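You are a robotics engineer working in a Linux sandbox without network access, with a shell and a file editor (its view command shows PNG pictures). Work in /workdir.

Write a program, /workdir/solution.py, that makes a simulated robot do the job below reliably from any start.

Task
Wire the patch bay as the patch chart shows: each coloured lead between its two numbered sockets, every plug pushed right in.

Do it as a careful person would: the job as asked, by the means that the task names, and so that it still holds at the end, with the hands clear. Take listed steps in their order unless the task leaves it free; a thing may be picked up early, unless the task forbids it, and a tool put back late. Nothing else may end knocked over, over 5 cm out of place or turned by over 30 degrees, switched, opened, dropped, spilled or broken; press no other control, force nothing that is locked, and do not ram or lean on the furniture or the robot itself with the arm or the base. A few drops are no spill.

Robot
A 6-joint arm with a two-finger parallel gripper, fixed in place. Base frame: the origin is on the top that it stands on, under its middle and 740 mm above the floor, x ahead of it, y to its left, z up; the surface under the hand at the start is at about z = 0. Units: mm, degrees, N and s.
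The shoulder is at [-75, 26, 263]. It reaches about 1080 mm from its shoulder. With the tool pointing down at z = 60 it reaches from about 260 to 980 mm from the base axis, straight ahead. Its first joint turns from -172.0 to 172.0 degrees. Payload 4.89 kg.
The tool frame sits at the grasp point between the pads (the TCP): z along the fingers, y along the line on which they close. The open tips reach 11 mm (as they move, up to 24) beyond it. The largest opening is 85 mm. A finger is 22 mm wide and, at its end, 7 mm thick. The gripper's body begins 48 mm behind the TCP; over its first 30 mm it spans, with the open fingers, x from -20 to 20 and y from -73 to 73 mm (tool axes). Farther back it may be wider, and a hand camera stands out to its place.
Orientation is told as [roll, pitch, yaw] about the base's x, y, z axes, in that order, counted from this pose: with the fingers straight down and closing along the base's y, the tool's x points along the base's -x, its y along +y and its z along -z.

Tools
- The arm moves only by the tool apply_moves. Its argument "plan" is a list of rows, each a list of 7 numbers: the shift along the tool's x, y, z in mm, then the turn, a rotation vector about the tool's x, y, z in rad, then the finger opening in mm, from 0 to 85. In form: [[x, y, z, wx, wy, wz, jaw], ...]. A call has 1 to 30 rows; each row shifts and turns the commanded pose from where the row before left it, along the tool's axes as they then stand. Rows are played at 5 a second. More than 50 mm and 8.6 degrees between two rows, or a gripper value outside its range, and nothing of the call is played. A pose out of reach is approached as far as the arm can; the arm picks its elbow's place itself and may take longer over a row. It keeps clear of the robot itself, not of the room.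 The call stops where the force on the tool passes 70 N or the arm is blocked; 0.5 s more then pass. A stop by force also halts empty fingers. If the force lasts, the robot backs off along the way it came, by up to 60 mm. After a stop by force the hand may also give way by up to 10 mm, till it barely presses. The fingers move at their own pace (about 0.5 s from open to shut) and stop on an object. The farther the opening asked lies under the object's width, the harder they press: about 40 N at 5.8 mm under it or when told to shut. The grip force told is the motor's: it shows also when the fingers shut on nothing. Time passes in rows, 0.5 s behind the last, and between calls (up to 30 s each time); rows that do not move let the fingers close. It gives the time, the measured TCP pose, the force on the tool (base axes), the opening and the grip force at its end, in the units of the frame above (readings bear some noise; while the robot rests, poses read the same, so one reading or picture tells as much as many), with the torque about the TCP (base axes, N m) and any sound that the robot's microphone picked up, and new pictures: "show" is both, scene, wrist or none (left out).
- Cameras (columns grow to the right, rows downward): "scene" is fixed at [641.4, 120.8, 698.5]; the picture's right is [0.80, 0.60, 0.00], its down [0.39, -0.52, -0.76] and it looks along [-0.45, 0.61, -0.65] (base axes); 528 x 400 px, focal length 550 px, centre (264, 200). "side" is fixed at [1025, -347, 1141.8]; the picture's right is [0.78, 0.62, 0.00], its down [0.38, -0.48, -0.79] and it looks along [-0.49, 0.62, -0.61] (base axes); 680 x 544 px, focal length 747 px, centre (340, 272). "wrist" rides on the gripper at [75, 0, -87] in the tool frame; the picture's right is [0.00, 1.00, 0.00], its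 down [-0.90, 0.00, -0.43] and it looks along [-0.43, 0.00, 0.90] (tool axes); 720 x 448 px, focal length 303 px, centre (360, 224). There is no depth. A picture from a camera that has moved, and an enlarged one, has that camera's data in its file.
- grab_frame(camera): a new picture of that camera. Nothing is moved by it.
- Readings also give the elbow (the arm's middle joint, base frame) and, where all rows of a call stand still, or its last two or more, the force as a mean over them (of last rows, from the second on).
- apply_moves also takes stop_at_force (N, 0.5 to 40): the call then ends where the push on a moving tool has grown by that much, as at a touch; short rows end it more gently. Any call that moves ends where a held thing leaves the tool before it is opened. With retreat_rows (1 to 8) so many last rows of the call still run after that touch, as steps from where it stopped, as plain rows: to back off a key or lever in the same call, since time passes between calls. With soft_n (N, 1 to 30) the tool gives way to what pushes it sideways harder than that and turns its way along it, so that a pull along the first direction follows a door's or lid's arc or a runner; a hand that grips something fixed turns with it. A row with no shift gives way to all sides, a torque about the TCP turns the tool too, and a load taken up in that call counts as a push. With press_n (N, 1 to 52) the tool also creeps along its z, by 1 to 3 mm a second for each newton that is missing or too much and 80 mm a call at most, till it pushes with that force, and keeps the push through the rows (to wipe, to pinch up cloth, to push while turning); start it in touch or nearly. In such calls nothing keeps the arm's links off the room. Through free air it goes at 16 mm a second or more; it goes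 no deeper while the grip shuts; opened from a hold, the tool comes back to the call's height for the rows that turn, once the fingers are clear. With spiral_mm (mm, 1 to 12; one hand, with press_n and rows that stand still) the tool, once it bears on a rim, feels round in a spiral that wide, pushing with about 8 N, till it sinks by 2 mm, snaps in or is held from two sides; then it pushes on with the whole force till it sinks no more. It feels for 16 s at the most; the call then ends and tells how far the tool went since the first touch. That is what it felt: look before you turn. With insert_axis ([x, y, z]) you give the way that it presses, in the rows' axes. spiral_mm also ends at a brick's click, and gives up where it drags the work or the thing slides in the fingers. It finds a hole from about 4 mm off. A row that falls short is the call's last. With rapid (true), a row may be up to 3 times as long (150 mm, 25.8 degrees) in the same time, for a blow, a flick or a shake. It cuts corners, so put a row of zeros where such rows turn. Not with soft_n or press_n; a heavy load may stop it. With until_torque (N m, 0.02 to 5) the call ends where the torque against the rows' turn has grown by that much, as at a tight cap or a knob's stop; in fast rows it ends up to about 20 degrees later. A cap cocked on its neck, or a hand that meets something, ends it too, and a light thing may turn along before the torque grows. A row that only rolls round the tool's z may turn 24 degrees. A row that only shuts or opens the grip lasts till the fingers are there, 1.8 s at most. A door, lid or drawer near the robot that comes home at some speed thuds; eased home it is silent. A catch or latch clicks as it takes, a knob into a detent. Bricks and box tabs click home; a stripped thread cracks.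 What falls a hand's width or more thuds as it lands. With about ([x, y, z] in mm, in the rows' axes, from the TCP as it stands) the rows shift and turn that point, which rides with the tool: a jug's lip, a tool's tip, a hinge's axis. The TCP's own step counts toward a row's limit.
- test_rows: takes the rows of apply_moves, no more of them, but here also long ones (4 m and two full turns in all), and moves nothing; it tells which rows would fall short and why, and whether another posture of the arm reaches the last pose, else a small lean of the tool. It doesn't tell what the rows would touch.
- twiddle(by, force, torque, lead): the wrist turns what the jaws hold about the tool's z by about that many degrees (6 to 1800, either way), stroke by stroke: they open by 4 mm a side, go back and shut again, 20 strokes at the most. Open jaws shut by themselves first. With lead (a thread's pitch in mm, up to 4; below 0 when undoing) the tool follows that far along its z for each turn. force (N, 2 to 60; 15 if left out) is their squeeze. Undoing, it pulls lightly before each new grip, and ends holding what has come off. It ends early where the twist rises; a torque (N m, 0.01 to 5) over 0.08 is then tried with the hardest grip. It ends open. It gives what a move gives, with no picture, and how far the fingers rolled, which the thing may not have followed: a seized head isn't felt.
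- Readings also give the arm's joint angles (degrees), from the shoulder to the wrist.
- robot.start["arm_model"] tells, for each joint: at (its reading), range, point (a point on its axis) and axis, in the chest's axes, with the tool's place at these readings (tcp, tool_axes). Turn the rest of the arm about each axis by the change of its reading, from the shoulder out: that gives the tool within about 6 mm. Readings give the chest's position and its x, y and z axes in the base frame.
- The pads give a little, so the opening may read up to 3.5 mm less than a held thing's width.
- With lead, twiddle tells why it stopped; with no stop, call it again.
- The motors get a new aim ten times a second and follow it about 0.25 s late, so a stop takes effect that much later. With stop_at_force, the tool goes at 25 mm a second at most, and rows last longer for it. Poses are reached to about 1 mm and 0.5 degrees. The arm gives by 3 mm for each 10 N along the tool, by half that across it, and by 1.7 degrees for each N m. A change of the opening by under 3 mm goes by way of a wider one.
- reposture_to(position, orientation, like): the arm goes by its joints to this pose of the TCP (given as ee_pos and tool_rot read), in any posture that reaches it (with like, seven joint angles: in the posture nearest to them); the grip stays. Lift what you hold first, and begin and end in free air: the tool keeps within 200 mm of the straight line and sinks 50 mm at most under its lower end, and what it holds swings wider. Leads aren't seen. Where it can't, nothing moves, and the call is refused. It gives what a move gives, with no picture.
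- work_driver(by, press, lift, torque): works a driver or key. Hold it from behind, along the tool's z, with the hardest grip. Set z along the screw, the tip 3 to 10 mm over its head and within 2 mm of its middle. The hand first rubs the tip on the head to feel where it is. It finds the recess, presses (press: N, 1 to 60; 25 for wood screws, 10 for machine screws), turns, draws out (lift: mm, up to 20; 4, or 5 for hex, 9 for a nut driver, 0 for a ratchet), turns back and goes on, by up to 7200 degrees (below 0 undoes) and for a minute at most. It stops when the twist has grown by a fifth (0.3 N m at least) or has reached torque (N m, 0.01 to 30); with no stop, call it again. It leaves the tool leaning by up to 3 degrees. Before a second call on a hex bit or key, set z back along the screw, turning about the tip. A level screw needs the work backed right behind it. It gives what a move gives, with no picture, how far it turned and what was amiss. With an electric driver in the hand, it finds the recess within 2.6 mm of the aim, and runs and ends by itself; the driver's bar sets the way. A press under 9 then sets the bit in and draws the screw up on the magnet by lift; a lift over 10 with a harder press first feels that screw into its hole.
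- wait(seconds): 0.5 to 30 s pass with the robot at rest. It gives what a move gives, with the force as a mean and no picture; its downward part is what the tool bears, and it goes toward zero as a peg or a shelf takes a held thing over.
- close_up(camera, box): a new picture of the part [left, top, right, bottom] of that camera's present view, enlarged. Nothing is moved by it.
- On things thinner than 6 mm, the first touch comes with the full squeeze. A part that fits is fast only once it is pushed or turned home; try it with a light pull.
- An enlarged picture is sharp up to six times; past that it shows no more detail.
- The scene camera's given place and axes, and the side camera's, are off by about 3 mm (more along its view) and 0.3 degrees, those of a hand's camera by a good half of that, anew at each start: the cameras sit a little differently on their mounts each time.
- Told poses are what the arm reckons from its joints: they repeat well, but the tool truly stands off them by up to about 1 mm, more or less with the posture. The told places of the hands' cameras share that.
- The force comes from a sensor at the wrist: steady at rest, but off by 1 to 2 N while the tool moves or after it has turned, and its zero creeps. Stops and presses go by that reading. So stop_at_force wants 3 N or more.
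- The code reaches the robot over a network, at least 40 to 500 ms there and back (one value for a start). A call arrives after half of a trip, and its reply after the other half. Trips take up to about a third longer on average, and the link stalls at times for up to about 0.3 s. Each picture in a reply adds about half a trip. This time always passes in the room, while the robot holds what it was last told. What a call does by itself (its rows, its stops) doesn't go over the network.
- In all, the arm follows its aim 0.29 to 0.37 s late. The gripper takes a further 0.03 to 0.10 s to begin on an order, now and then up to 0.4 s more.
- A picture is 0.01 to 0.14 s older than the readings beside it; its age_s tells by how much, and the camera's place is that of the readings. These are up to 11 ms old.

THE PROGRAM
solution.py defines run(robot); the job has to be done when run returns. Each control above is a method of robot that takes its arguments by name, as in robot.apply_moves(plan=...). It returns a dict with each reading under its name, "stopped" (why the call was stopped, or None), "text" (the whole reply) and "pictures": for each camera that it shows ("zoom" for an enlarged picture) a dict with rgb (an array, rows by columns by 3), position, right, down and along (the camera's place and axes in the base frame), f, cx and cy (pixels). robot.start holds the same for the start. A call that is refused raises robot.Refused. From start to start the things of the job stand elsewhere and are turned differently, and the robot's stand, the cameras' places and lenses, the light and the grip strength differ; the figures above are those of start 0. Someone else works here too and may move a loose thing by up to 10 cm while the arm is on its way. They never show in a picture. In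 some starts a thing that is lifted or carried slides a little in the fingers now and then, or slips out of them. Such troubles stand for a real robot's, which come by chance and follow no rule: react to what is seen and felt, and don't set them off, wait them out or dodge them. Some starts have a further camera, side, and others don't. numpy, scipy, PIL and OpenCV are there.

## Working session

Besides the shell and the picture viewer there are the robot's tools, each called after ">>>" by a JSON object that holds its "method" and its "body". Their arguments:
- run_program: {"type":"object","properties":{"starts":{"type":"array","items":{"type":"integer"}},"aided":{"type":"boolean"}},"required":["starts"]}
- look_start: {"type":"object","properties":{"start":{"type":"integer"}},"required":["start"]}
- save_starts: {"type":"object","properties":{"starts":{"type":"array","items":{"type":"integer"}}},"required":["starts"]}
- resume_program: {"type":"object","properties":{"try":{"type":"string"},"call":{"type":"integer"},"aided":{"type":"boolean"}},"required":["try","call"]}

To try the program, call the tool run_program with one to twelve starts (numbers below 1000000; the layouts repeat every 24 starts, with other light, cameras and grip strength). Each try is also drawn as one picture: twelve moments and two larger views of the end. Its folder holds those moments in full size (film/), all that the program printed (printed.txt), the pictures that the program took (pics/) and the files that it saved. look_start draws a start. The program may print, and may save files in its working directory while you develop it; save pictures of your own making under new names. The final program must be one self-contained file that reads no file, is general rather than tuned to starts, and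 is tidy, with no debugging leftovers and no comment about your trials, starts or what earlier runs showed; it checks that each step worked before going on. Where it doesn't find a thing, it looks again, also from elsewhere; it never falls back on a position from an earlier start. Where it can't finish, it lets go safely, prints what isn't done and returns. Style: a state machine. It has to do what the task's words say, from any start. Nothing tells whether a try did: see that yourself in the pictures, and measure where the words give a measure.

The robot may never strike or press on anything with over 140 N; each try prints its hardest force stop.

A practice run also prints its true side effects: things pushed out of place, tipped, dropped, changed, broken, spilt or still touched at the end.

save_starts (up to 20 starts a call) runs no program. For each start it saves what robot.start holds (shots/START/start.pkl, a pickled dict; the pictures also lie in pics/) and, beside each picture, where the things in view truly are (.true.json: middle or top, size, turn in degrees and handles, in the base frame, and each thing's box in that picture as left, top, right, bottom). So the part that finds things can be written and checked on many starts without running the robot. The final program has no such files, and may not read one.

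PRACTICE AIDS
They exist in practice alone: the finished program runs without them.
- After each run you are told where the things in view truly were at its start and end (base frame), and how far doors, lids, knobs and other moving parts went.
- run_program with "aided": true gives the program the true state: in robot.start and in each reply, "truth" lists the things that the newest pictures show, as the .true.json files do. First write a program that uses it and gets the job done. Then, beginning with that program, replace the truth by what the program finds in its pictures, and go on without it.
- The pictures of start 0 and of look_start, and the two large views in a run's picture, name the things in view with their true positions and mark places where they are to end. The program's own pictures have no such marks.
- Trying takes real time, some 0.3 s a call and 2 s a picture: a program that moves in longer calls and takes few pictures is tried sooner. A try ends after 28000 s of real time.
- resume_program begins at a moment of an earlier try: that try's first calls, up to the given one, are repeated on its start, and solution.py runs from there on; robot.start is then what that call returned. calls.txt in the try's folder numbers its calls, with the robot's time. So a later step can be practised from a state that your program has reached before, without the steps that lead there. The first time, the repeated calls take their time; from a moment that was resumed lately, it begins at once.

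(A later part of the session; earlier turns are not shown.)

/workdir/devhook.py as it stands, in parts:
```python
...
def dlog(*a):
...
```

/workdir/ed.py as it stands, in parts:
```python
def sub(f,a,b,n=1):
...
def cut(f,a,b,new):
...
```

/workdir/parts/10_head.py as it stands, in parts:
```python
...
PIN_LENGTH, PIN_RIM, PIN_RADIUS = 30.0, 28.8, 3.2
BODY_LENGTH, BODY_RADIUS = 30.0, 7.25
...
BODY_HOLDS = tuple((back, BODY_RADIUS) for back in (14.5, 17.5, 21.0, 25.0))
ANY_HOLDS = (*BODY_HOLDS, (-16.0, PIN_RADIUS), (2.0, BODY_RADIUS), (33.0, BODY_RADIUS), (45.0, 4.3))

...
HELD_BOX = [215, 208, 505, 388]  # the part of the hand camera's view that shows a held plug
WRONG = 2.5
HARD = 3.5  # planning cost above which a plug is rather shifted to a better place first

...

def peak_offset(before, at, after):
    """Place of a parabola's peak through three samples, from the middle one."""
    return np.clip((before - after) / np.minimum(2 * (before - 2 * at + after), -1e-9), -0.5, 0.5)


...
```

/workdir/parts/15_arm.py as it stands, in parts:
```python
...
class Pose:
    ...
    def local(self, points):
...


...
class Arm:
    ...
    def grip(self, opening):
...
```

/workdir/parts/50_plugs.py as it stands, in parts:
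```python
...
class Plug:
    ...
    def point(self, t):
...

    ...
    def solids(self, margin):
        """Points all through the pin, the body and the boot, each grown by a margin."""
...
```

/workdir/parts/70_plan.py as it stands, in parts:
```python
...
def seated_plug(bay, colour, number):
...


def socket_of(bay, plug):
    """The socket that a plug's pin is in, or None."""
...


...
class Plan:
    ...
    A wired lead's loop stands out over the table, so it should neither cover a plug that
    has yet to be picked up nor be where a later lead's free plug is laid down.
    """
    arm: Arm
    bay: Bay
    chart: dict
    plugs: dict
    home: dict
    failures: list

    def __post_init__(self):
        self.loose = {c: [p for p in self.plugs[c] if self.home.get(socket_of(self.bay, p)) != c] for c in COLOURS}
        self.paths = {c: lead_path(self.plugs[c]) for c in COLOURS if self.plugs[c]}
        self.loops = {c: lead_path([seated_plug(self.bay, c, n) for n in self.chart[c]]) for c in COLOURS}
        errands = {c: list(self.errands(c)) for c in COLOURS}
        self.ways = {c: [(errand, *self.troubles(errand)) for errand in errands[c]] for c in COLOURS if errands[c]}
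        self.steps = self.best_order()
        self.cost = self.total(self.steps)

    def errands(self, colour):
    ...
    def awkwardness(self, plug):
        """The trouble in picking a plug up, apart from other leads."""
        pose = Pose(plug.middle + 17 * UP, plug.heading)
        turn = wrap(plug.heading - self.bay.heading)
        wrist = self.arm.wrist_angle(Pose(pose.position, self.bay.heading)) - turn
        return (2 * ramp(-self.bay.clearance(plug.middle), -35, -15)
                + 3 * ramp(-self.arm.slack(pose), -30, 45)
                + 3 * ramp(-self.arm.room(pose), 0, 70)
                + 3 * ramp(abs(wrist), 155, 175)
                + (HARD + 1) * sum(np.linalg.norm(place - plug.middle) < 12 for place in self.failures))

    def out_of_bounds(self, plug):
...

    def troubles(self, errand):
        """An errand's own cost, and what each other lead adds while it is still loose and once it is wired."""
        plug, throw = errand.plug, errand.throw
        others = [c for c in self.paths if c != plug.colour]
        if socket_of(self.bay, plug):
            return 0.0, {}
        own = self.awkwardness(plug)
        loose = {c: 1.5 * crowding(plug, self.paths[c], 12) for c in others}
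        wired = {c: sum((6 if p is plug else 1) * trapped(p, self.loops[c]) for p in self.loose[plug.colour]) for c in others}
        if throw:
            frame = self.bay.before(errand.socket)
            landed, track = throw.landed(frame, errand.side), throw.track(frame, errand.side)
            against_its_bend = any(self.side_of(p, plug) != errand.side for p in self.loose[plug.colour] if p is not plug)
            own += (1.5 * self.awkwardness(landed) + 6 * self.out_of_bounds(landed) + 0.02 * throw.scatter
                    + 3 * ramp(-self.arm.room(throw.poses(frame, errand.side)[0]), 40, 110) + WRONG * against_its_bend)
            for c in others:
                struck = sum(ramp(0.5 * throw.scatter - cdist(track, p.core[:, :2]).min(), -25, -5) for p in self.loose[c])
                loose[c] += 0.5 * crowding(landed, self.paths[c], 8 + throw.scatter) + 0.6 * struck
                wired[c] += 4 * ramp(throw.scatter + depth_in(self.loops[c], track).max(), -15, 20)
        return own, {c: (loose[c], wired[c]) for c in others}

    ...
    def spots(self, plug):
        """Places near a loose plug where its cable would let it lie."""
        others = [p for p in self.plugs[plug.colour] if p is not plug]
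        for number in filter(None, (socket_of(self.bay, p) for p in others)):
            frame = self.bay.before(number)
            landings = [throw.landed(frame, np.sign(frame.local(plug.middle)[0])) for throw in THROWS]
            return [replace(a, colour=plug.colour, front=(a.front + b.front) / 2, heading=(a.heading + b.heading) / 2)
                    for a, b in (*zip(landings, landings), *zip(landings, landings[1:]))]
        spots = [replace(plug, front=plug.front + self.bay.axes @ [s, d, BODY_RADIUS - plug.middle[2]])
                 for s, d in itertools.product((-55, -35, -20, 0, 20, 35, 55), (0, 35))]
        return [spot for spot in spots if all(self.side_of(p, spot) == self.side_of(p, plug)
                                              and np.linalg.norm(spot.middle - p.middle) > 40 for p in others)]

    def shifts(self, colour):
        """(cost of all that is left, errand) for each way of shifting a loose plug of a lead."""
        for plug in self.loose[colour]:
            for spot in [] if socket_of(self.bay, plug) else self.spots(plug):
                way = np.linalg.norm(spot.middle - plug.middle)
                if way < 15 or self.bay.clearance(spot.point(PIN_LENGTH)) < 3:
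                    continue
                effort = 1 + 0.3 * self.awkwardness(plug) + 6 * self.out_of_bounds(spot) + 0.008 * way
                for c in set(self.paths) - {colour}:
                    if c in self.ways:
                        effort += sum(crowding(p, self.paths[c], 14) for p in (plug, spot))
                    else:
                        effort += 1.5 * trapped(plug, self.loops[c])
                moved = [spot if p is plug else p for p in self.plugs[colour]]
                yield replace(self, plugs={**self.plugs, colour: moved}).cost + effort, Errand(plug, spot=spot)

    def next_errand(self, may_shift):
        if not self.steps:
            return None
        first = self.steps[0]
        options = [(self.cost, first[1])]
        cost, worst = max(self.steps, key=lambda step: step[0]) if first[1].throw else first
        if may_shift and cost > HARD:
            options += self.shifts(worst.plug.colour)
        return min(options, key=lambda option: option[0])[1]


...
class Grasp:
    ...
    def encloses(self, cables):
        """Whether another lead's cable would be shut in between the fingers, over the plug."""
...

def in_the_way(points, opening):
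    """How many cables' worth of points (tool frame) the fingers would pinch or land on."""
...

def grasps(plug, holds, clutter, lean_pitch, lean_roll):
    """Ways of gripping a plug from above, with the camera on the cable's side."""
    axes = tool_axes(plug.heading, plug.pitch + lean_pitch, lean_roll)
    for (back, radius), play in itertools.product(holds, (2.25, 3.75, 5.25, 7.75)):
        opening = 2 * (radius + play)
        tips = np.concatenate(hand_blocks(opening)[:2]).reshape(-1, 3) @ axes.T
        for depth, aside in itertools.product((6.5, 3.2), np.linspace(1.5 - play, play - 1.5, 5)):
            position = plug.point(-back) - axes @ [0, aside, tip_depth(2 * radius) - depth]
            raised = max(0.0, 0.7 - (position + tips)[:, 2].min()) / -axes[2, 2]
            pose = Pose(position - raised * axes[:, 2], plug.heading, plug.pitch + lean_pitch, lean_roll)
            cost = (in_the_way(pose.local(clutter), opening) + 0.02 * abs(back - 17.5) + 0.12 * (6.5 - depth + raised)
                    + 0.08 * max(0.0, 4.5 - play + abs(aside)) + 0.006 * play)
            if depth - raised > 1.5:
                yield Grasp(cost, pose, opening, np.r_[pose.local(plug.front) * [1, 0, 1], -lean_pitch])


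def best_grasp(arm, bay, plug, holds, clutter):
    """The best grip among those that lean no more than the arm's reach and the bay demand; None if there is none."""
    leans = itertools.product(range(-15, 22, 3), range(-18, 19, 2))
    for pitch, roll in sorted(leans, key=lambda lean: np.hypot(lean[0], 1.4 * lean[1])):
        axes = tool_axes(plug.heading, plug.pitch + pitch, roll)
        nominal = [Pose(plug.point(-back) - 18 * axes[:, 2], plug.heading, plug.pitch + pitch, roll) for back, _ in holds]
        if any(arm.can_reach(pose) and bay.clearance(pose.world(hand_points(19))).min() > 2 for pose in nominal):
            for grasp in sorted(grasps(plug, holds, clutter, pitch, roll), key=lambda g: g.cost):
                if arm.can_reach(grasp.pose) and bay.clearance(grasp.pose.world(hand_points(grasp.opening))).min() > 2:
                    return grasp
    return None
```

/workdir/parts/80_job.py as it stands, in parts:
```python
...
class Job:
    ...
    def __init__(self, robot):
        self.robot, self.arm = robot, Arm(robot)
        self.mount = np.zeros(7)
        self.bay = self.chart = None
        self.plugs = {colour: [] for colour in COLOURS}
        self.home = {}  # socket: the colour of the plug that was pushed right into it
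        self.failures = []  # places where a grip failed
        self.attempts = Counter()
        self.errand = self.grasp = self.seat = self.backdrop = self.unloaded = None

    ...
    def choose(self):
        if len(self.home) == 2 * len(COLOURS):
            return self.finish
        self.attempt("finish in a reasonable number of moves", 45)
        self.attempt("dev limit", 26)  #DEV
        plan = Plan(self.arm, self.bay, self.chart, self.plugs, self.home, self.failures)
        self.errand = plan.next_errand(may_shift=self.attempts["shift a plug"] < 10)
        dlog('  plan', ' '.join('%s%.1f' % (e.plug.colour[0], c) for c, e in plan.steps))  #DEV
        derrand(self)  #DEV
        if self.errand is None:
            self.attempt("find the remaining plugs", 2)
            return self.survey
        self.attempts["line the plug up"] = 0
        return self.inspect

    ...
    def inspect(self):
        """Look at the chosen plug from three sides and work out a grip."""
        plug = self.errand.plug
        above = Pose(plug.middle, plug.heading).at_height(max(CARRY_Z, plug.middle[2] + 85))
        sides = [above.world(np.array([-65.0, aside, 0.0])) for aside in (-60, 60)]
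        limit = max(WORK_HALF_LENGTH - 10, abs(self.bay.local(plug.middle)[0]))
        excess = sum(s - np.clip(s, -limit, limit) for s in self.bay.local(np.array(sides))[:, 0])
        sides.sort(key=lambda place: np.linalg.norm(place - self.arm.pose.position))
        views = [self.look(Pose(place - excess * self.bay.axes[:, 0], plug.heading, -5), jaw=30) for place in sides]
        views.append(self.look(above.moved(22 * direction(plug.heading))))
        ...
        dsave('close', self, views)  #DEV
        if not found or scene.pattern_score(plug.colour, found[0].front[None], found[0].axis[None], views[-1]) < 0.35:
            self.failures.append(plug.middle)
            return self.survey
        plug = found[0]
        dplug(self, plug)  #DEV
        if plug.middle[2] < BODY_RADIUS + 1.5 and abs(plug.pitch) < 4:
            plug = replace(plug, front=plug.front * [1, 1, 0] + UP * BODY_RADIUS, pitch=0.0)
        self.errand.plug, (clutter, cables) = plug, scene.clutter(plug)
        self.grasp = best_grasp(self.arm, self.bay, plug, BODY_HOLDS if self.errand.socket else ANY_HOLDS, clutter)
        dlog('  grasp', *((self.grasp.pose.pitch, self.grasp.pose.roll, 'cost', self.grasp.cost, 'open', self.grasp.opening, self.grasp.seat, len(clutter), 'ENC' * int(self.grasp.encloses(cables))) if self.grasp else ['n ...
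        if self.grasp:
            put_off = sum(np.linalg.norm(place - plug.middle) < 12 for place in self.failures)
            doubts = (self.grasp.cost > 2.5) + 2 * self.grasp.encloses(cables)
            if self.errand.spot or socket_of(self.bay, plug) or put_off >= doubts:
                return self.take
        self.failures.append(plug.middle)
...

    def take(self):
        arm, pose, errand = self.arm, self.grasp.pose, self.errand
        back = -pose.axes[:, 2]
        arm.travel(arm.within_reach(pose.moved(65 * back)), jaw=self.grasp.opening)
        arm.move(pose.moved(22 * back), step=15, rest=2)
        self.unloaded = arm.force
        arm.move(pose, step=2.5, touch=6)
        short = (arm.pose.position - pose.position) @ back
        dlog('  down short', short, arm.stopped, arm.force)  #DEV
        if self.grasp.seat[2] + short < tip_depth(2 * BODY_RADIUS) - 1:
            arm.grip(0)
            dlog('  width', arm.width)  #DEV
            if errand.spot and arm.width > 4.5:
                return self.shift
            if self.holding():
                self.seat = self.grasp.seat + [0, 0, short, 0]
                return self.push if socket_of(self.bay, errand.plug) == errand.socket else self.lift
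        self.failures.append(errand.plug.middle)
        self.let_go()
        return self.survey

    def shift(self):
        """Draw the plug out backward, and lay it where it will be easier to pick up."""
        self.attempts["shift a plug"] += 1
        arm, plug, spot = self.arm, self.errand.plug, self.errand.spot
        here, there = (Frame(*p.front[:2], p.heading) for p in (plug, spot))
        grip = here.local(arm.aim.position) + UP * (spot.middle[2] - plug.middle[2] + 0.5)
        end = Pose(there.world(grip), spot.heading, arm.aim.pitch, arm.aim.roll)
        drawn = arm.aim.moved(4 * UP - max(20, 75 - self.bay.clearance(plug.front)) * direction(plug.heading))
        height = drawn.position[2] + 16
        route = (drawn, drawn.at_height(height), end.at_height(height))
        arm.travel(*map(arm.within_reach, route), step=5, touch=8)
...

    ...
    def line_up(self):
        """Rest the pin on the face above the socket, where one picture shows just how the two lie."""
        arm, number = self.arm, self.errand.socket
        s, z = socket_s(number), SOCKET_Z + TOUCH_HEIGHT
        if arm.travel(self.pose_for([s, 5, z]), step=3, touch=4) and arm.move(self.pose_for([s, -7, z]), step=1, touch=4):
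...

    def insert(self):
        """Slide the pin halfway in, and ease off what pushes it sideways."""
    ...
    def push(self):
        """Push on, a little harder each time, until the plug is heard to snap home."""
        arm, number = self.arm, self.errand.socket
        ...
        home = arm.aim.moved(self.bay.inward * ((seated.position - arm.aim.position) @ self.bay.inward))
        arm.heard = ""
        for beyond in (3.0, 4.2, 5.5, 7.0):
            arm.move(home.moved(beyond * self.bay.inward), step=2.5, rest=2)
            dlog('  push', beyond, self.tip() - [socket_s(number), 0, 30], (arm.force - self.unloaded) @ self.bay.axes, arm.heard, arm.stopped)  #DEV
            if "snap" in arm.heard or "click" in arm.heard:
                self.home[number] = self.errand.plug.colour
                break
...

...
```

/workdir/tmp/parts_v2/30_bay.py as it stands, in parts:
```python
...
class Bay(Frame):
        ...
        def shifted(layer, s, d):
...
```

View /workdir/tmp/b.png

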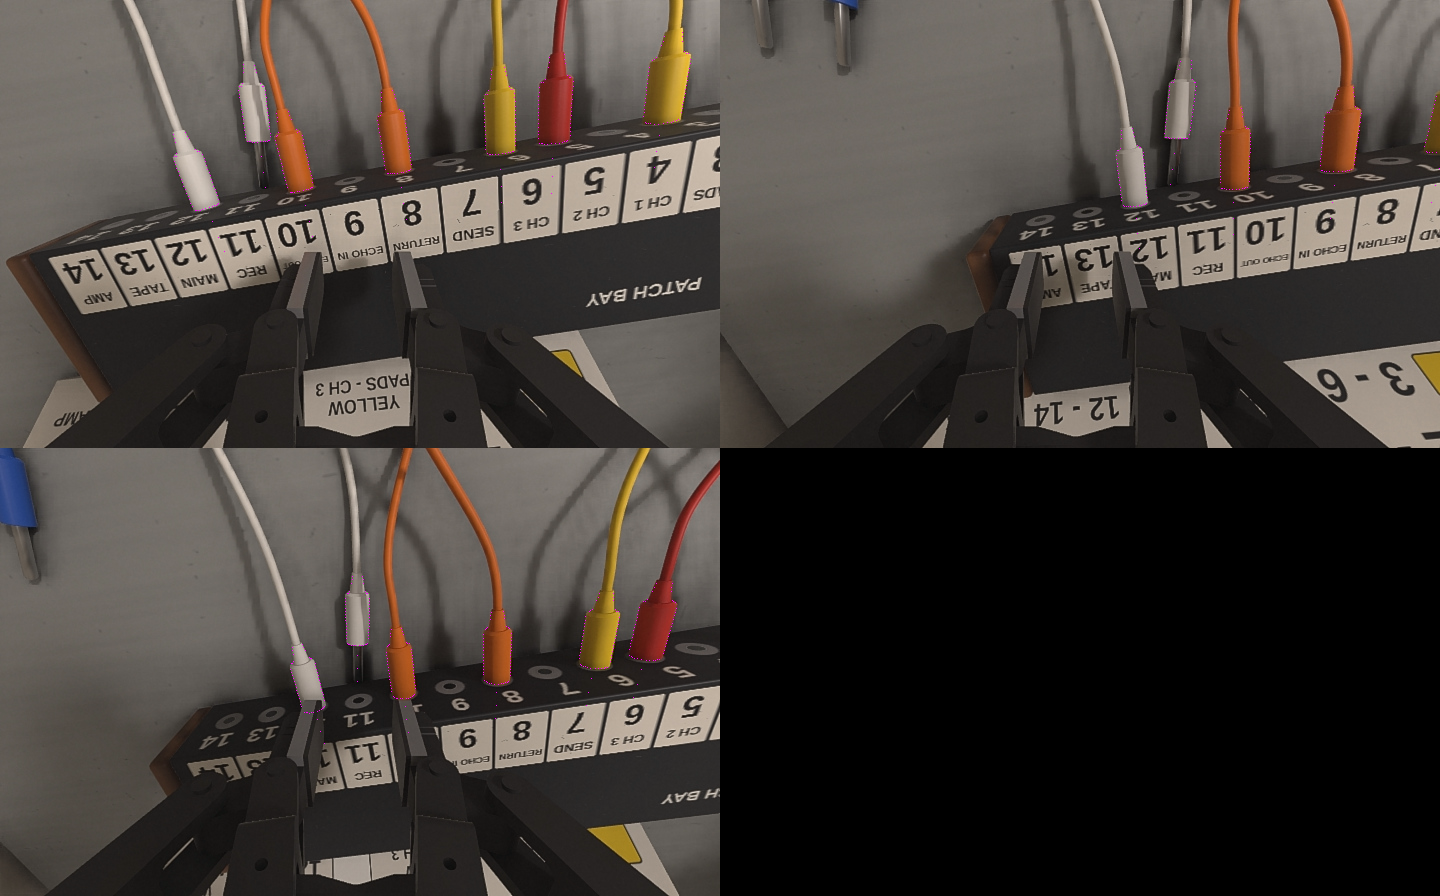

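View /workdir/tmp/a.png

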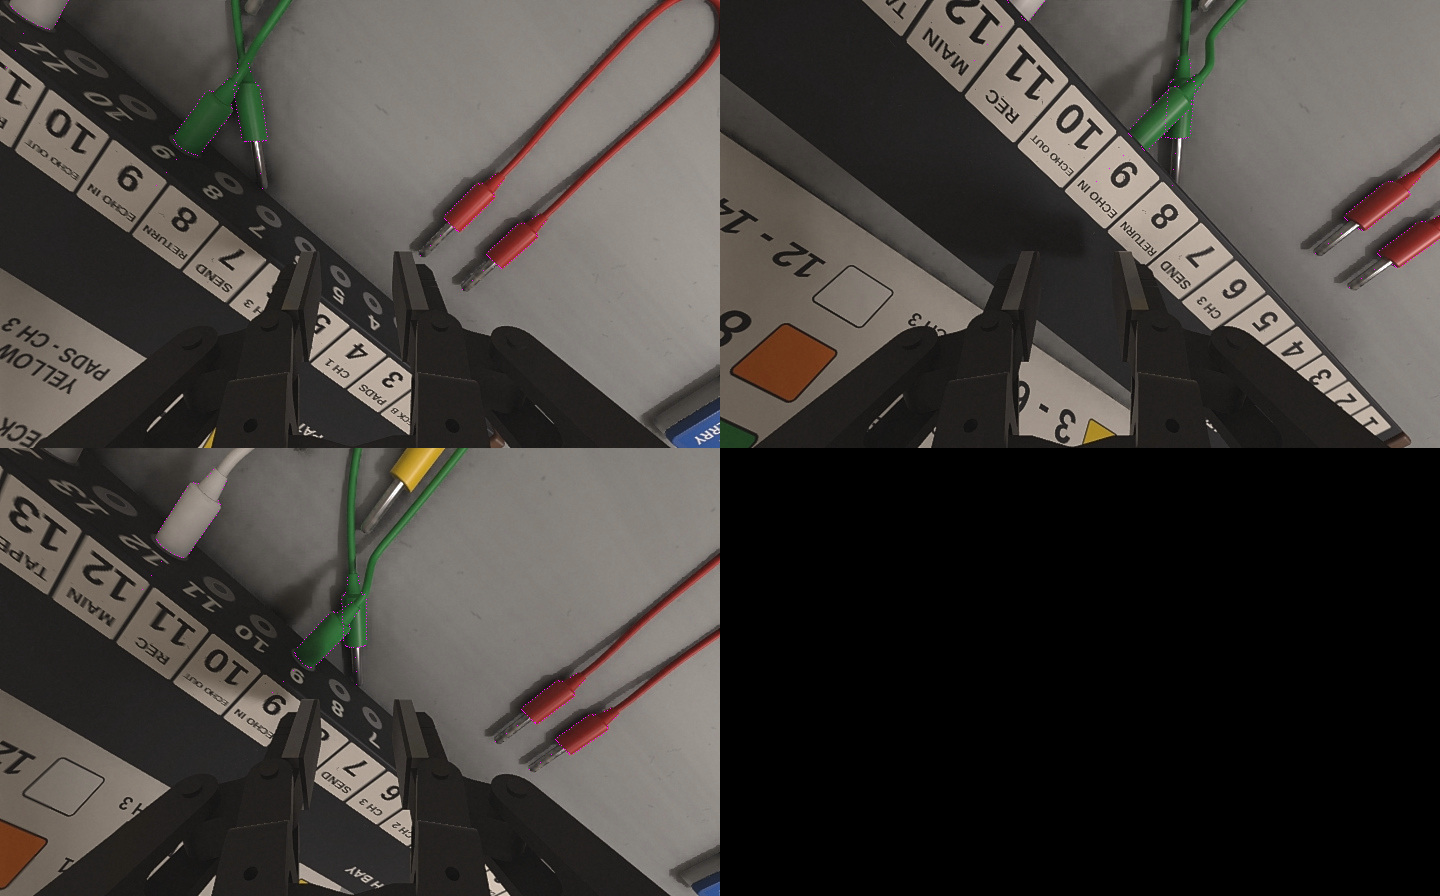

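```bash
cd /workdir && cat ed.py && rm -rf tmp/parts_v3 && cp -r parts tmp/parts_v3 && cat > tmp/e1.py <<'EOF'
import sys; sys.path.insert(0,'/workdir')
from ed import *
sub('10_head','''ANY_HOLDS = (*BODY_HOLDS, (-16.0, PIN_RADIUS), (2.0, BODY_RADIUS), (33.0, BODY_RADIUS), (45.0, 4.3))''',
'''ANY_HOLDS = (*BODY_HOLDS, (-16.0, PIN_RADIUS), (2.0, BODY_RADIUS), (33.0, BODY_RADIUS), (45.0, 4.3), (60.0, 4.3), (75.0, 4.3))''')
sub('10_head','WRONG = 2.5\n','')
sub('10_head','''def peak_offset(''','''def count_near(places, point, radius=12.0):
    return sum(np.linalg.norm(place - point) < radius for place in places)


def peak_offset(''')
sub('70_plan','''    failures: list

''','''    failures: list
    shifted: list

''')
sub('70_plan','''(HARD + 1) * sum(np.linalg.norm(place - plug.middle) < 12 for place in self.failures))''','''(HARD + 1) * count_near(self.failures, plug.middle))''')
sub('70_plan','WRONG * against_its_bend','3 * against_its_bend')
sub('70_plan','''            return [replace(a, colour=plug.colour, front=(a.front + b.front) / 2, heading=(a.heading + b.heading) / 2)
                    for a, b in (*zip(landings, landings), *zip(landings, landings[1:]))]''',
'''            return [replace(plug, front=plug.point(-50.0)),
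                    *(replace(a, colour=plug.colour, front=(a.front + b.front) / 2, heading=(a.heading + b.heading) / 2)
                      for a, b in (*zip(landings, landings), *zip(landings, landings[1:])))]''')
sub('70_plan','''                effort = 1 + 0.3 * self.awkwardness(plug) + 6 * self.out_of_bounds(spot) + 0.008 * way
''','''                effort = (1 + 0.3 * self.awkwardness(plug) + 6 * self.out_of_bounds(spot) + 0.008 * way
                          + 3 * count_near(self.shifted, plug.middle, 20))
''')
sub('70_plan','''    def next_errand(self, may_shift):''','''    def next_errand(self):''')
sub('70_plan','''        if may_shift and cost > HARD:''','''        if cost > HARD and (worst.throw or count_near(self.failures, worst.plug.middle)):''')
sub('70_plan','''def grasps(plug, holds, clutter, lean_pitch, lean_roll):''','''def grasps(plug, holds, hindrance, lean_pitch, lean_roll):''')
sub('70_plan','''cost = (in_the_way(pose.local(clutter), opening) + 0.02''','''cost = (hindrance(pose, opening) + 0.02''')
sub('70_plan','''def best_grasp(arm, bay, plug, holds, clutter):''','''def best_grasp(arm, bay, plug, holds, hindrance):''')
sub('70_plan','''grasps(plug, holds, clutter, pitch, roll)''','''grasps(plug, holds, hindrance, pitch, roll)''')
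sub('80_job','''        self.failures = []  # places where a grip failed
''','''        self.failures, self.shifted = [], []  # places of plugs that could not be gripped, and that were shifted
        self.missed = []  # places of the TCP in grips that failed
''')
sub('80_job','''self.home, self.failures)
        self.errand = plan.next_errand(may_shift=self.attempts["shift a plug"] < 10)''','''self.home, self.failures, self.shifted)
        self.errand = plan.next_errand()''')
cut('80_job','''        self.errand.plug, (clutter, cables) = plug, scene.clutter(plug)''','''    def take(self):''','''        self.errand.plug, self.scene = plug, scene
        return self.plan_grip

    def plan_grip(self):
        """Work out where the fingers can take the plug; a doubtful grip is put off while there are other ways."""
        def hindrance(pose, opening):
            return (in_the_way(pose.local(clutter), opening) + 20 * in_the_way(pose.local(rigid), opening)
                    + 2 * count_near(self.missed, pose.position, 8))

        plug = self.errand.plug
        clutter, cables = self.scene.clutter(plug)
        neighbours = [] if socket_of(self.bay, plug) else [seated_plug(self.bay, "", number) for number in self.home]
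        rigid = np.concatenate([np.empty((0, 3)), *(solid for other in neighbours for solid in other.solids(margin=0.5)
                                                    if np.linalg.norm(other.middle - plug.middle) < 100)])
        self.grasp = best_grasp(self.arm, self.bay, plug, BODY_HOLDS if self.errand.socket else ANY_HOLDS, hindrance)
        dlog('  grasp', *((self.grasp.pose.pitch, self.grasp.pose.roll, 'cost', self.grasp.cost, 'open', self.grasp.opening, self.grasp.seat, len(clutter), 'ENC' * int(self.grasp.encloses(cables))) if self.grasp else ['none']))  #DEV
        if self.grasp:
            doubts = (self.grasp.cost > 2.5) + 2 * self.grasp.encloses(cables)
            if self.errand.spot or socket_of(self.bay, plug) or count_near(self.failures, plug.middle) >= doubts:
                return self.take
        self.failures.append(plug.middle)
        return self.choose

''')
sub('80_job','"""Look at the chosen plug from three sides and work out a grip."""','"""Look at the chosen plug closely, from three sides."""')
sub('80_job','self.errand = self.grasp = self.seat','self.errand = self.scene = self.grasp = self.seat')
sub('80_job','''arm.width > 4.5:''','''arm.width > 1.5:''')
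sub('80_job','''        self.failures.append(errand.plug.middle)
''','''        self.failures.append(errand.plug.middle)
        self.missed.append(pose.position)
''')
sub('80_job','''        self.attempts["shift a plug"] += 1
        arm, plug, spot = self.arm, self.errand.plug, self.errand.spot
''','''        arm, plug, spot = self.arm, self.errand.plug, self.errand.spot
        self.shifted.append(plug.middle)
''')
sub('80_job','''        arm.heard = ""
''','''        arm.heard = ""
        was_in = socket_of(self.bay, plug) == number and self.bay.local(plug.front)[1] < 1.5
''')
sub('80_job','''        arm, number = self.arm, self.errand.socket
        seated = self.pose_for''','''        arm, plug, number = self.arm, self.errand.plug, self.errand.socket
        seated = self.pose_for''')
sub('80_job','''            if "snap" in arm.heard or "click" in arm.heard:
                self.home[number] = self.errand.plug.colour''','''            if "snap" in arm.heard or "click" in arm.heard or was_in and beyond > 5:
                self.home[number] = plug.colour''')
sub('80_job','"""Push on, a little harder each time, until the plug is heard to snap home."""','"""Push on, a little harder each time, until the plug snaps home; one that was right in already will not."""')
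EOF
python3 tmp/e1.py && ./build.sh dev && sed -n '/def inspect/,/def shift/p' parts/80_job.py | head -80; cat lg.py tp.py
```

```text
def sub(f,a,b,n=1):
    p='/workdir/parts/'+f+'.py' if '/' not in f and not f.endswith('.py') else f
    s=open(p).read()
    assert s.count(a)>=1,(f,a)
    assert n==0 or s.count(a)==n,(f,a,s.count(a))
    open(p,'w').write(s.replace(a,b))
def cut(f,a,b,new):
    "replace from the start of a up to (not including) b"
    p='/workdir/parts/'+f+'.py';s=open(p).read()
    assert s.count(a)==1,(f,a,s.count(a))
    i=s.index(a);j=s.index(b,i+1) if b else len(s)
    open(p,'w').write(s[:i]+new+s[j:])
1644 solution.py
    def inspect(self):
        """Look at the chosen plug closely, from three sides."""
        plug = self.errand.plug
        above = Pose(plug.middle, plug.heading).at_height(max(CARRY_Z, plug.middle[2] + 85))
        sides = [above.world(np.array([-65.0, aside, 0.0])) for aside in (-60, 60)]
        limit = max(WORK_HALF_LENGTH - 10, abs(self.bay.local(plug.middle)[0]))
        excess = sum(s - np.clip(s, -limit, limit) for s in self.bay.local(np.array(sides))[:, 0])
        sides.sort(key=lambda place: np.linalg.norm(place - self.arm.pose.position))
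        views = [self.look(Pose(place - excess * self.bay.axes[:, 0], plug.heading, -5), jaw=30) for place in sides]
        views.append(self.look(above.moved(22 * direction(plug.heading))))
        scene = Scene(views, self.bay)
        found = [p for p in scene.plugs(plug.colour, plug.middle, [plug]) if np.linalg.norm(p.middle - plug.middle) < 14]
        dsave('close', self, views)  #DEV
        if not found or scene.pattern_score(plug.colour, found[0].front[None], found[0].axis[None], views[-1]) < 0.35:
            self.failures.append(plug.middle)
            return self.survey
        plug = found[0]
        dplug(self, plug)  #DEV
        if plug.middle[2] < BODY_RADIUS + 1.5 and abs(plug.pitch) < 4:
            plug = replace(plug, front=plug.front * [1, 1, 0] + UP * BODY_RADIUS, pitch=0.0)
        self.errand.plug, self.scene = plug, scene
        return self.plan_grip

    def plan_grip(self):
        """Work out where the fingers can take the plug; a doubtful grip is put off while there are other ways."""
        def hindrance(pose, opening):
            return (in_the_way(pose.local(clutter), opening) + 20 * in_the_way(pose.local(rigid), opening)
                    + 2 * count_near(self.missed, pose.position, 8))

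        plug = self.errand.plug
        clutter, cables = self.scene.clutter(plug)
        neighbours = [] if socket_of(self.bay, plug) else [seated_plug(self.bay, "", number) for number in self.home]
        rigid = np.concatenate([np.empty((0, 3)), *(solid for other in neighbours for solid in other.solids(margin=0.5)
                                                    if np.linalg.norm(other.middle - plug.middle) < 100)])
        self.grasp = best_grasp(self.arm, self.bay, plug, BODY_HOLDS if self.errand.socket else ANY_HOLDS, hindrance)
        dlog('  grasp', *((self.grasp.pose.pitch, self.grasp.pose.roll, 'cost', self.grasp.cost, 'open', self.grasp.opening, self.grasp.seat, len(clutter), 'ENC' * int(self.grasp.encloses(cables))) if self.grasp else ['none']))  #DEV
        if self.grasp:
            doubts = (self.grasp.cost > 2.5) + 2 * self.grasp.encloses(cables)
            if self.errand.spot or socket_of(self.bay, plug) or count_near(self.failures, plug.middle) >= doubts:
                return self.take
        self.failures.append(plug.middle)
        return self.choose

    def take(self):
        arm, pose, errand = self.arm, self.grasp.pose, self.errand
        back = -pose.axes[:, 2]
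        arm.travel(arm.within_reach(pose.moved(65 * back)), jaw=self.grasp.opening)
        arm.move(pose.moved(22 * back), step=15, rest=2)
        self.unloaded = arm.force
        arm.move(pose, step=2.5, touch=6)
        short = (arm.pose.position - pose.position) @ back
        dlog('  down short', short, arm.stopped, arm.force)  #DEV
        if self.grasp.seat[2] + short < tip_depth(2 * BODY_RADIUS) - 1:
            arm.grip(0)
            dlog('  width', arm.width)  #DEV
            if errand.spot and arm.width > 1.5:
                return self.shift
            if self.holding():
                self.seat = self.grasp.seat + [0, 0, short, 0]
                return self.push if socket_of(self.bay, errand.plug) == errand.socket else self.lift
        self.failures.append(errand.plug.middle)
        self.missed.append(pose.position)
        self.let_go()
        return self.survey

    def shift(self):
import sys,re,os
N=int(os.environ.get('N',99))
for r in sys.argv[1:]:
    print('==',r);line='';out=[]
    for l in open(r+'/log.txt'):
        l=re.sub(r' +',' ',l.strip()).replace('[ ','[').replace(' ]',']').replace("'",'')
        if l.startswith('CHOOSE'): out.append(line);line='c'+l.split('call=')[1]
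        elif l.startswith('errand'): line+=' '+l[8:-1].replace(', None','').replace(', ',' ')
        elif l.startswith('saved') and 'close' in l: line+=' '+l[6:10]
        elif l=='grasp none': line+=' NOGRASP'
        elif l.startswith('grasp'):
            g=float(l.split('cost ')[1].split()[0]);a,b=map(float,l.split()[1:3]);line+=(' G%.1f'%g)*(g>.3)+('(%.0f,%.0f)'%(a,b))*(abs(a)+abs(b)>8)+' ENC'*('ENC' in l)
        elif l.startswith('down short') and float(l.split()[2])>2: line+=' short'+l.split()[2]
        elif l.startswith('width'): line+='' if abs(float(l[6:])-14)<1 else ' W'+l[6:]
        elif l.startswith('gauge2'): p=float(l.split()[-2][:-1]);line+=(' pit%.0f'%p)*(abs(p)>1.5)
        elif l.startswith('gauge') and float(l.split()[-1])<.5: line+=' BADGAUGE'+l.split()[-1]
        elif l.startswith('half') and 'stopped' in l: line+=' '+l[:l.index('stopped')]
        elif l.startswith('push'): line+=' snap' if 'snap' in l else ' P'+l.split('] [')[1].split()[1]
        elif l.startswith('!!!'): line+=' '+l[2:60]
        elif l.startswith('FIND_BAY'): line+=' FB'
        elif l.endswith('MISSING'): line+=' M'
        elif l.startswith(('END','Trace')): line+=' '+l
    out.append(line)
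    if os.environ.get('Q'): out=[re.sub(r'^c\d+ (.)\(.*?\) (\d+)( T\d)?(>\(.*?\))? d\d+( G[01]\.\d)? snap$',r'\1\2\3;@',o) for o in out]
    print('\n'.join(out[:N]).replace('@\n',' '))
from lib import *
import json
class R:
    def __init__(s,st): s.start=st
    def test_rows(s,**k): return {}
CH={'red': [1, 5], 'orange': [8, 10], 'yellow': [3, 6], 'green': [7, 9], 'blue': [2, 4], 'white': [12, 14]}
for f in sorted(glob.glob('runs/0*[802]_*/d00[2-4]_survey.pkl')):
    n=int(f.split('start')[1].split('/')[0])
    if '010' in f and 'd002' not in f: continue
    d=dload(f);arm=Arm(R(pickle.load(open(f'shots/{n}/start.pkl','rb'))))
    b=d['bay'];S=Scene(d['views'],b);P={c:S.plugs(c) for c in COLOURS}
    t=time.time();pl=Plan(arm,b,CH,P,{},[]);e=pl.next_errand(True)
    print(n,' '.join('%s%.0f'%(c[0],np.mean([b.local(p.middle)[0] for p in P[c]]))+'?'*(2-len(P[c])) for c in COLOURS),'|',' '.join('%s%d/T%d:%.1f'%(e.plug.colour[0],e.socket,THROWS.index(e.throw),c)+'x'*any(pl.side_of(p,e.plug)!=e.side for p in P[e.plug.colour] if p is not e.plug) for c,e in pl.steps),'' if e.socket else (e.plug.colour,((e.spot.front-e.plug.front)@b.axes).round()),'%.1fs'%(time.time()-t))
#print(arm.length,arm.wrist_link,arm.hand_length,arm.side_offset,arm.slack(Pose(np.array([980,0,60.]),90)))
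```

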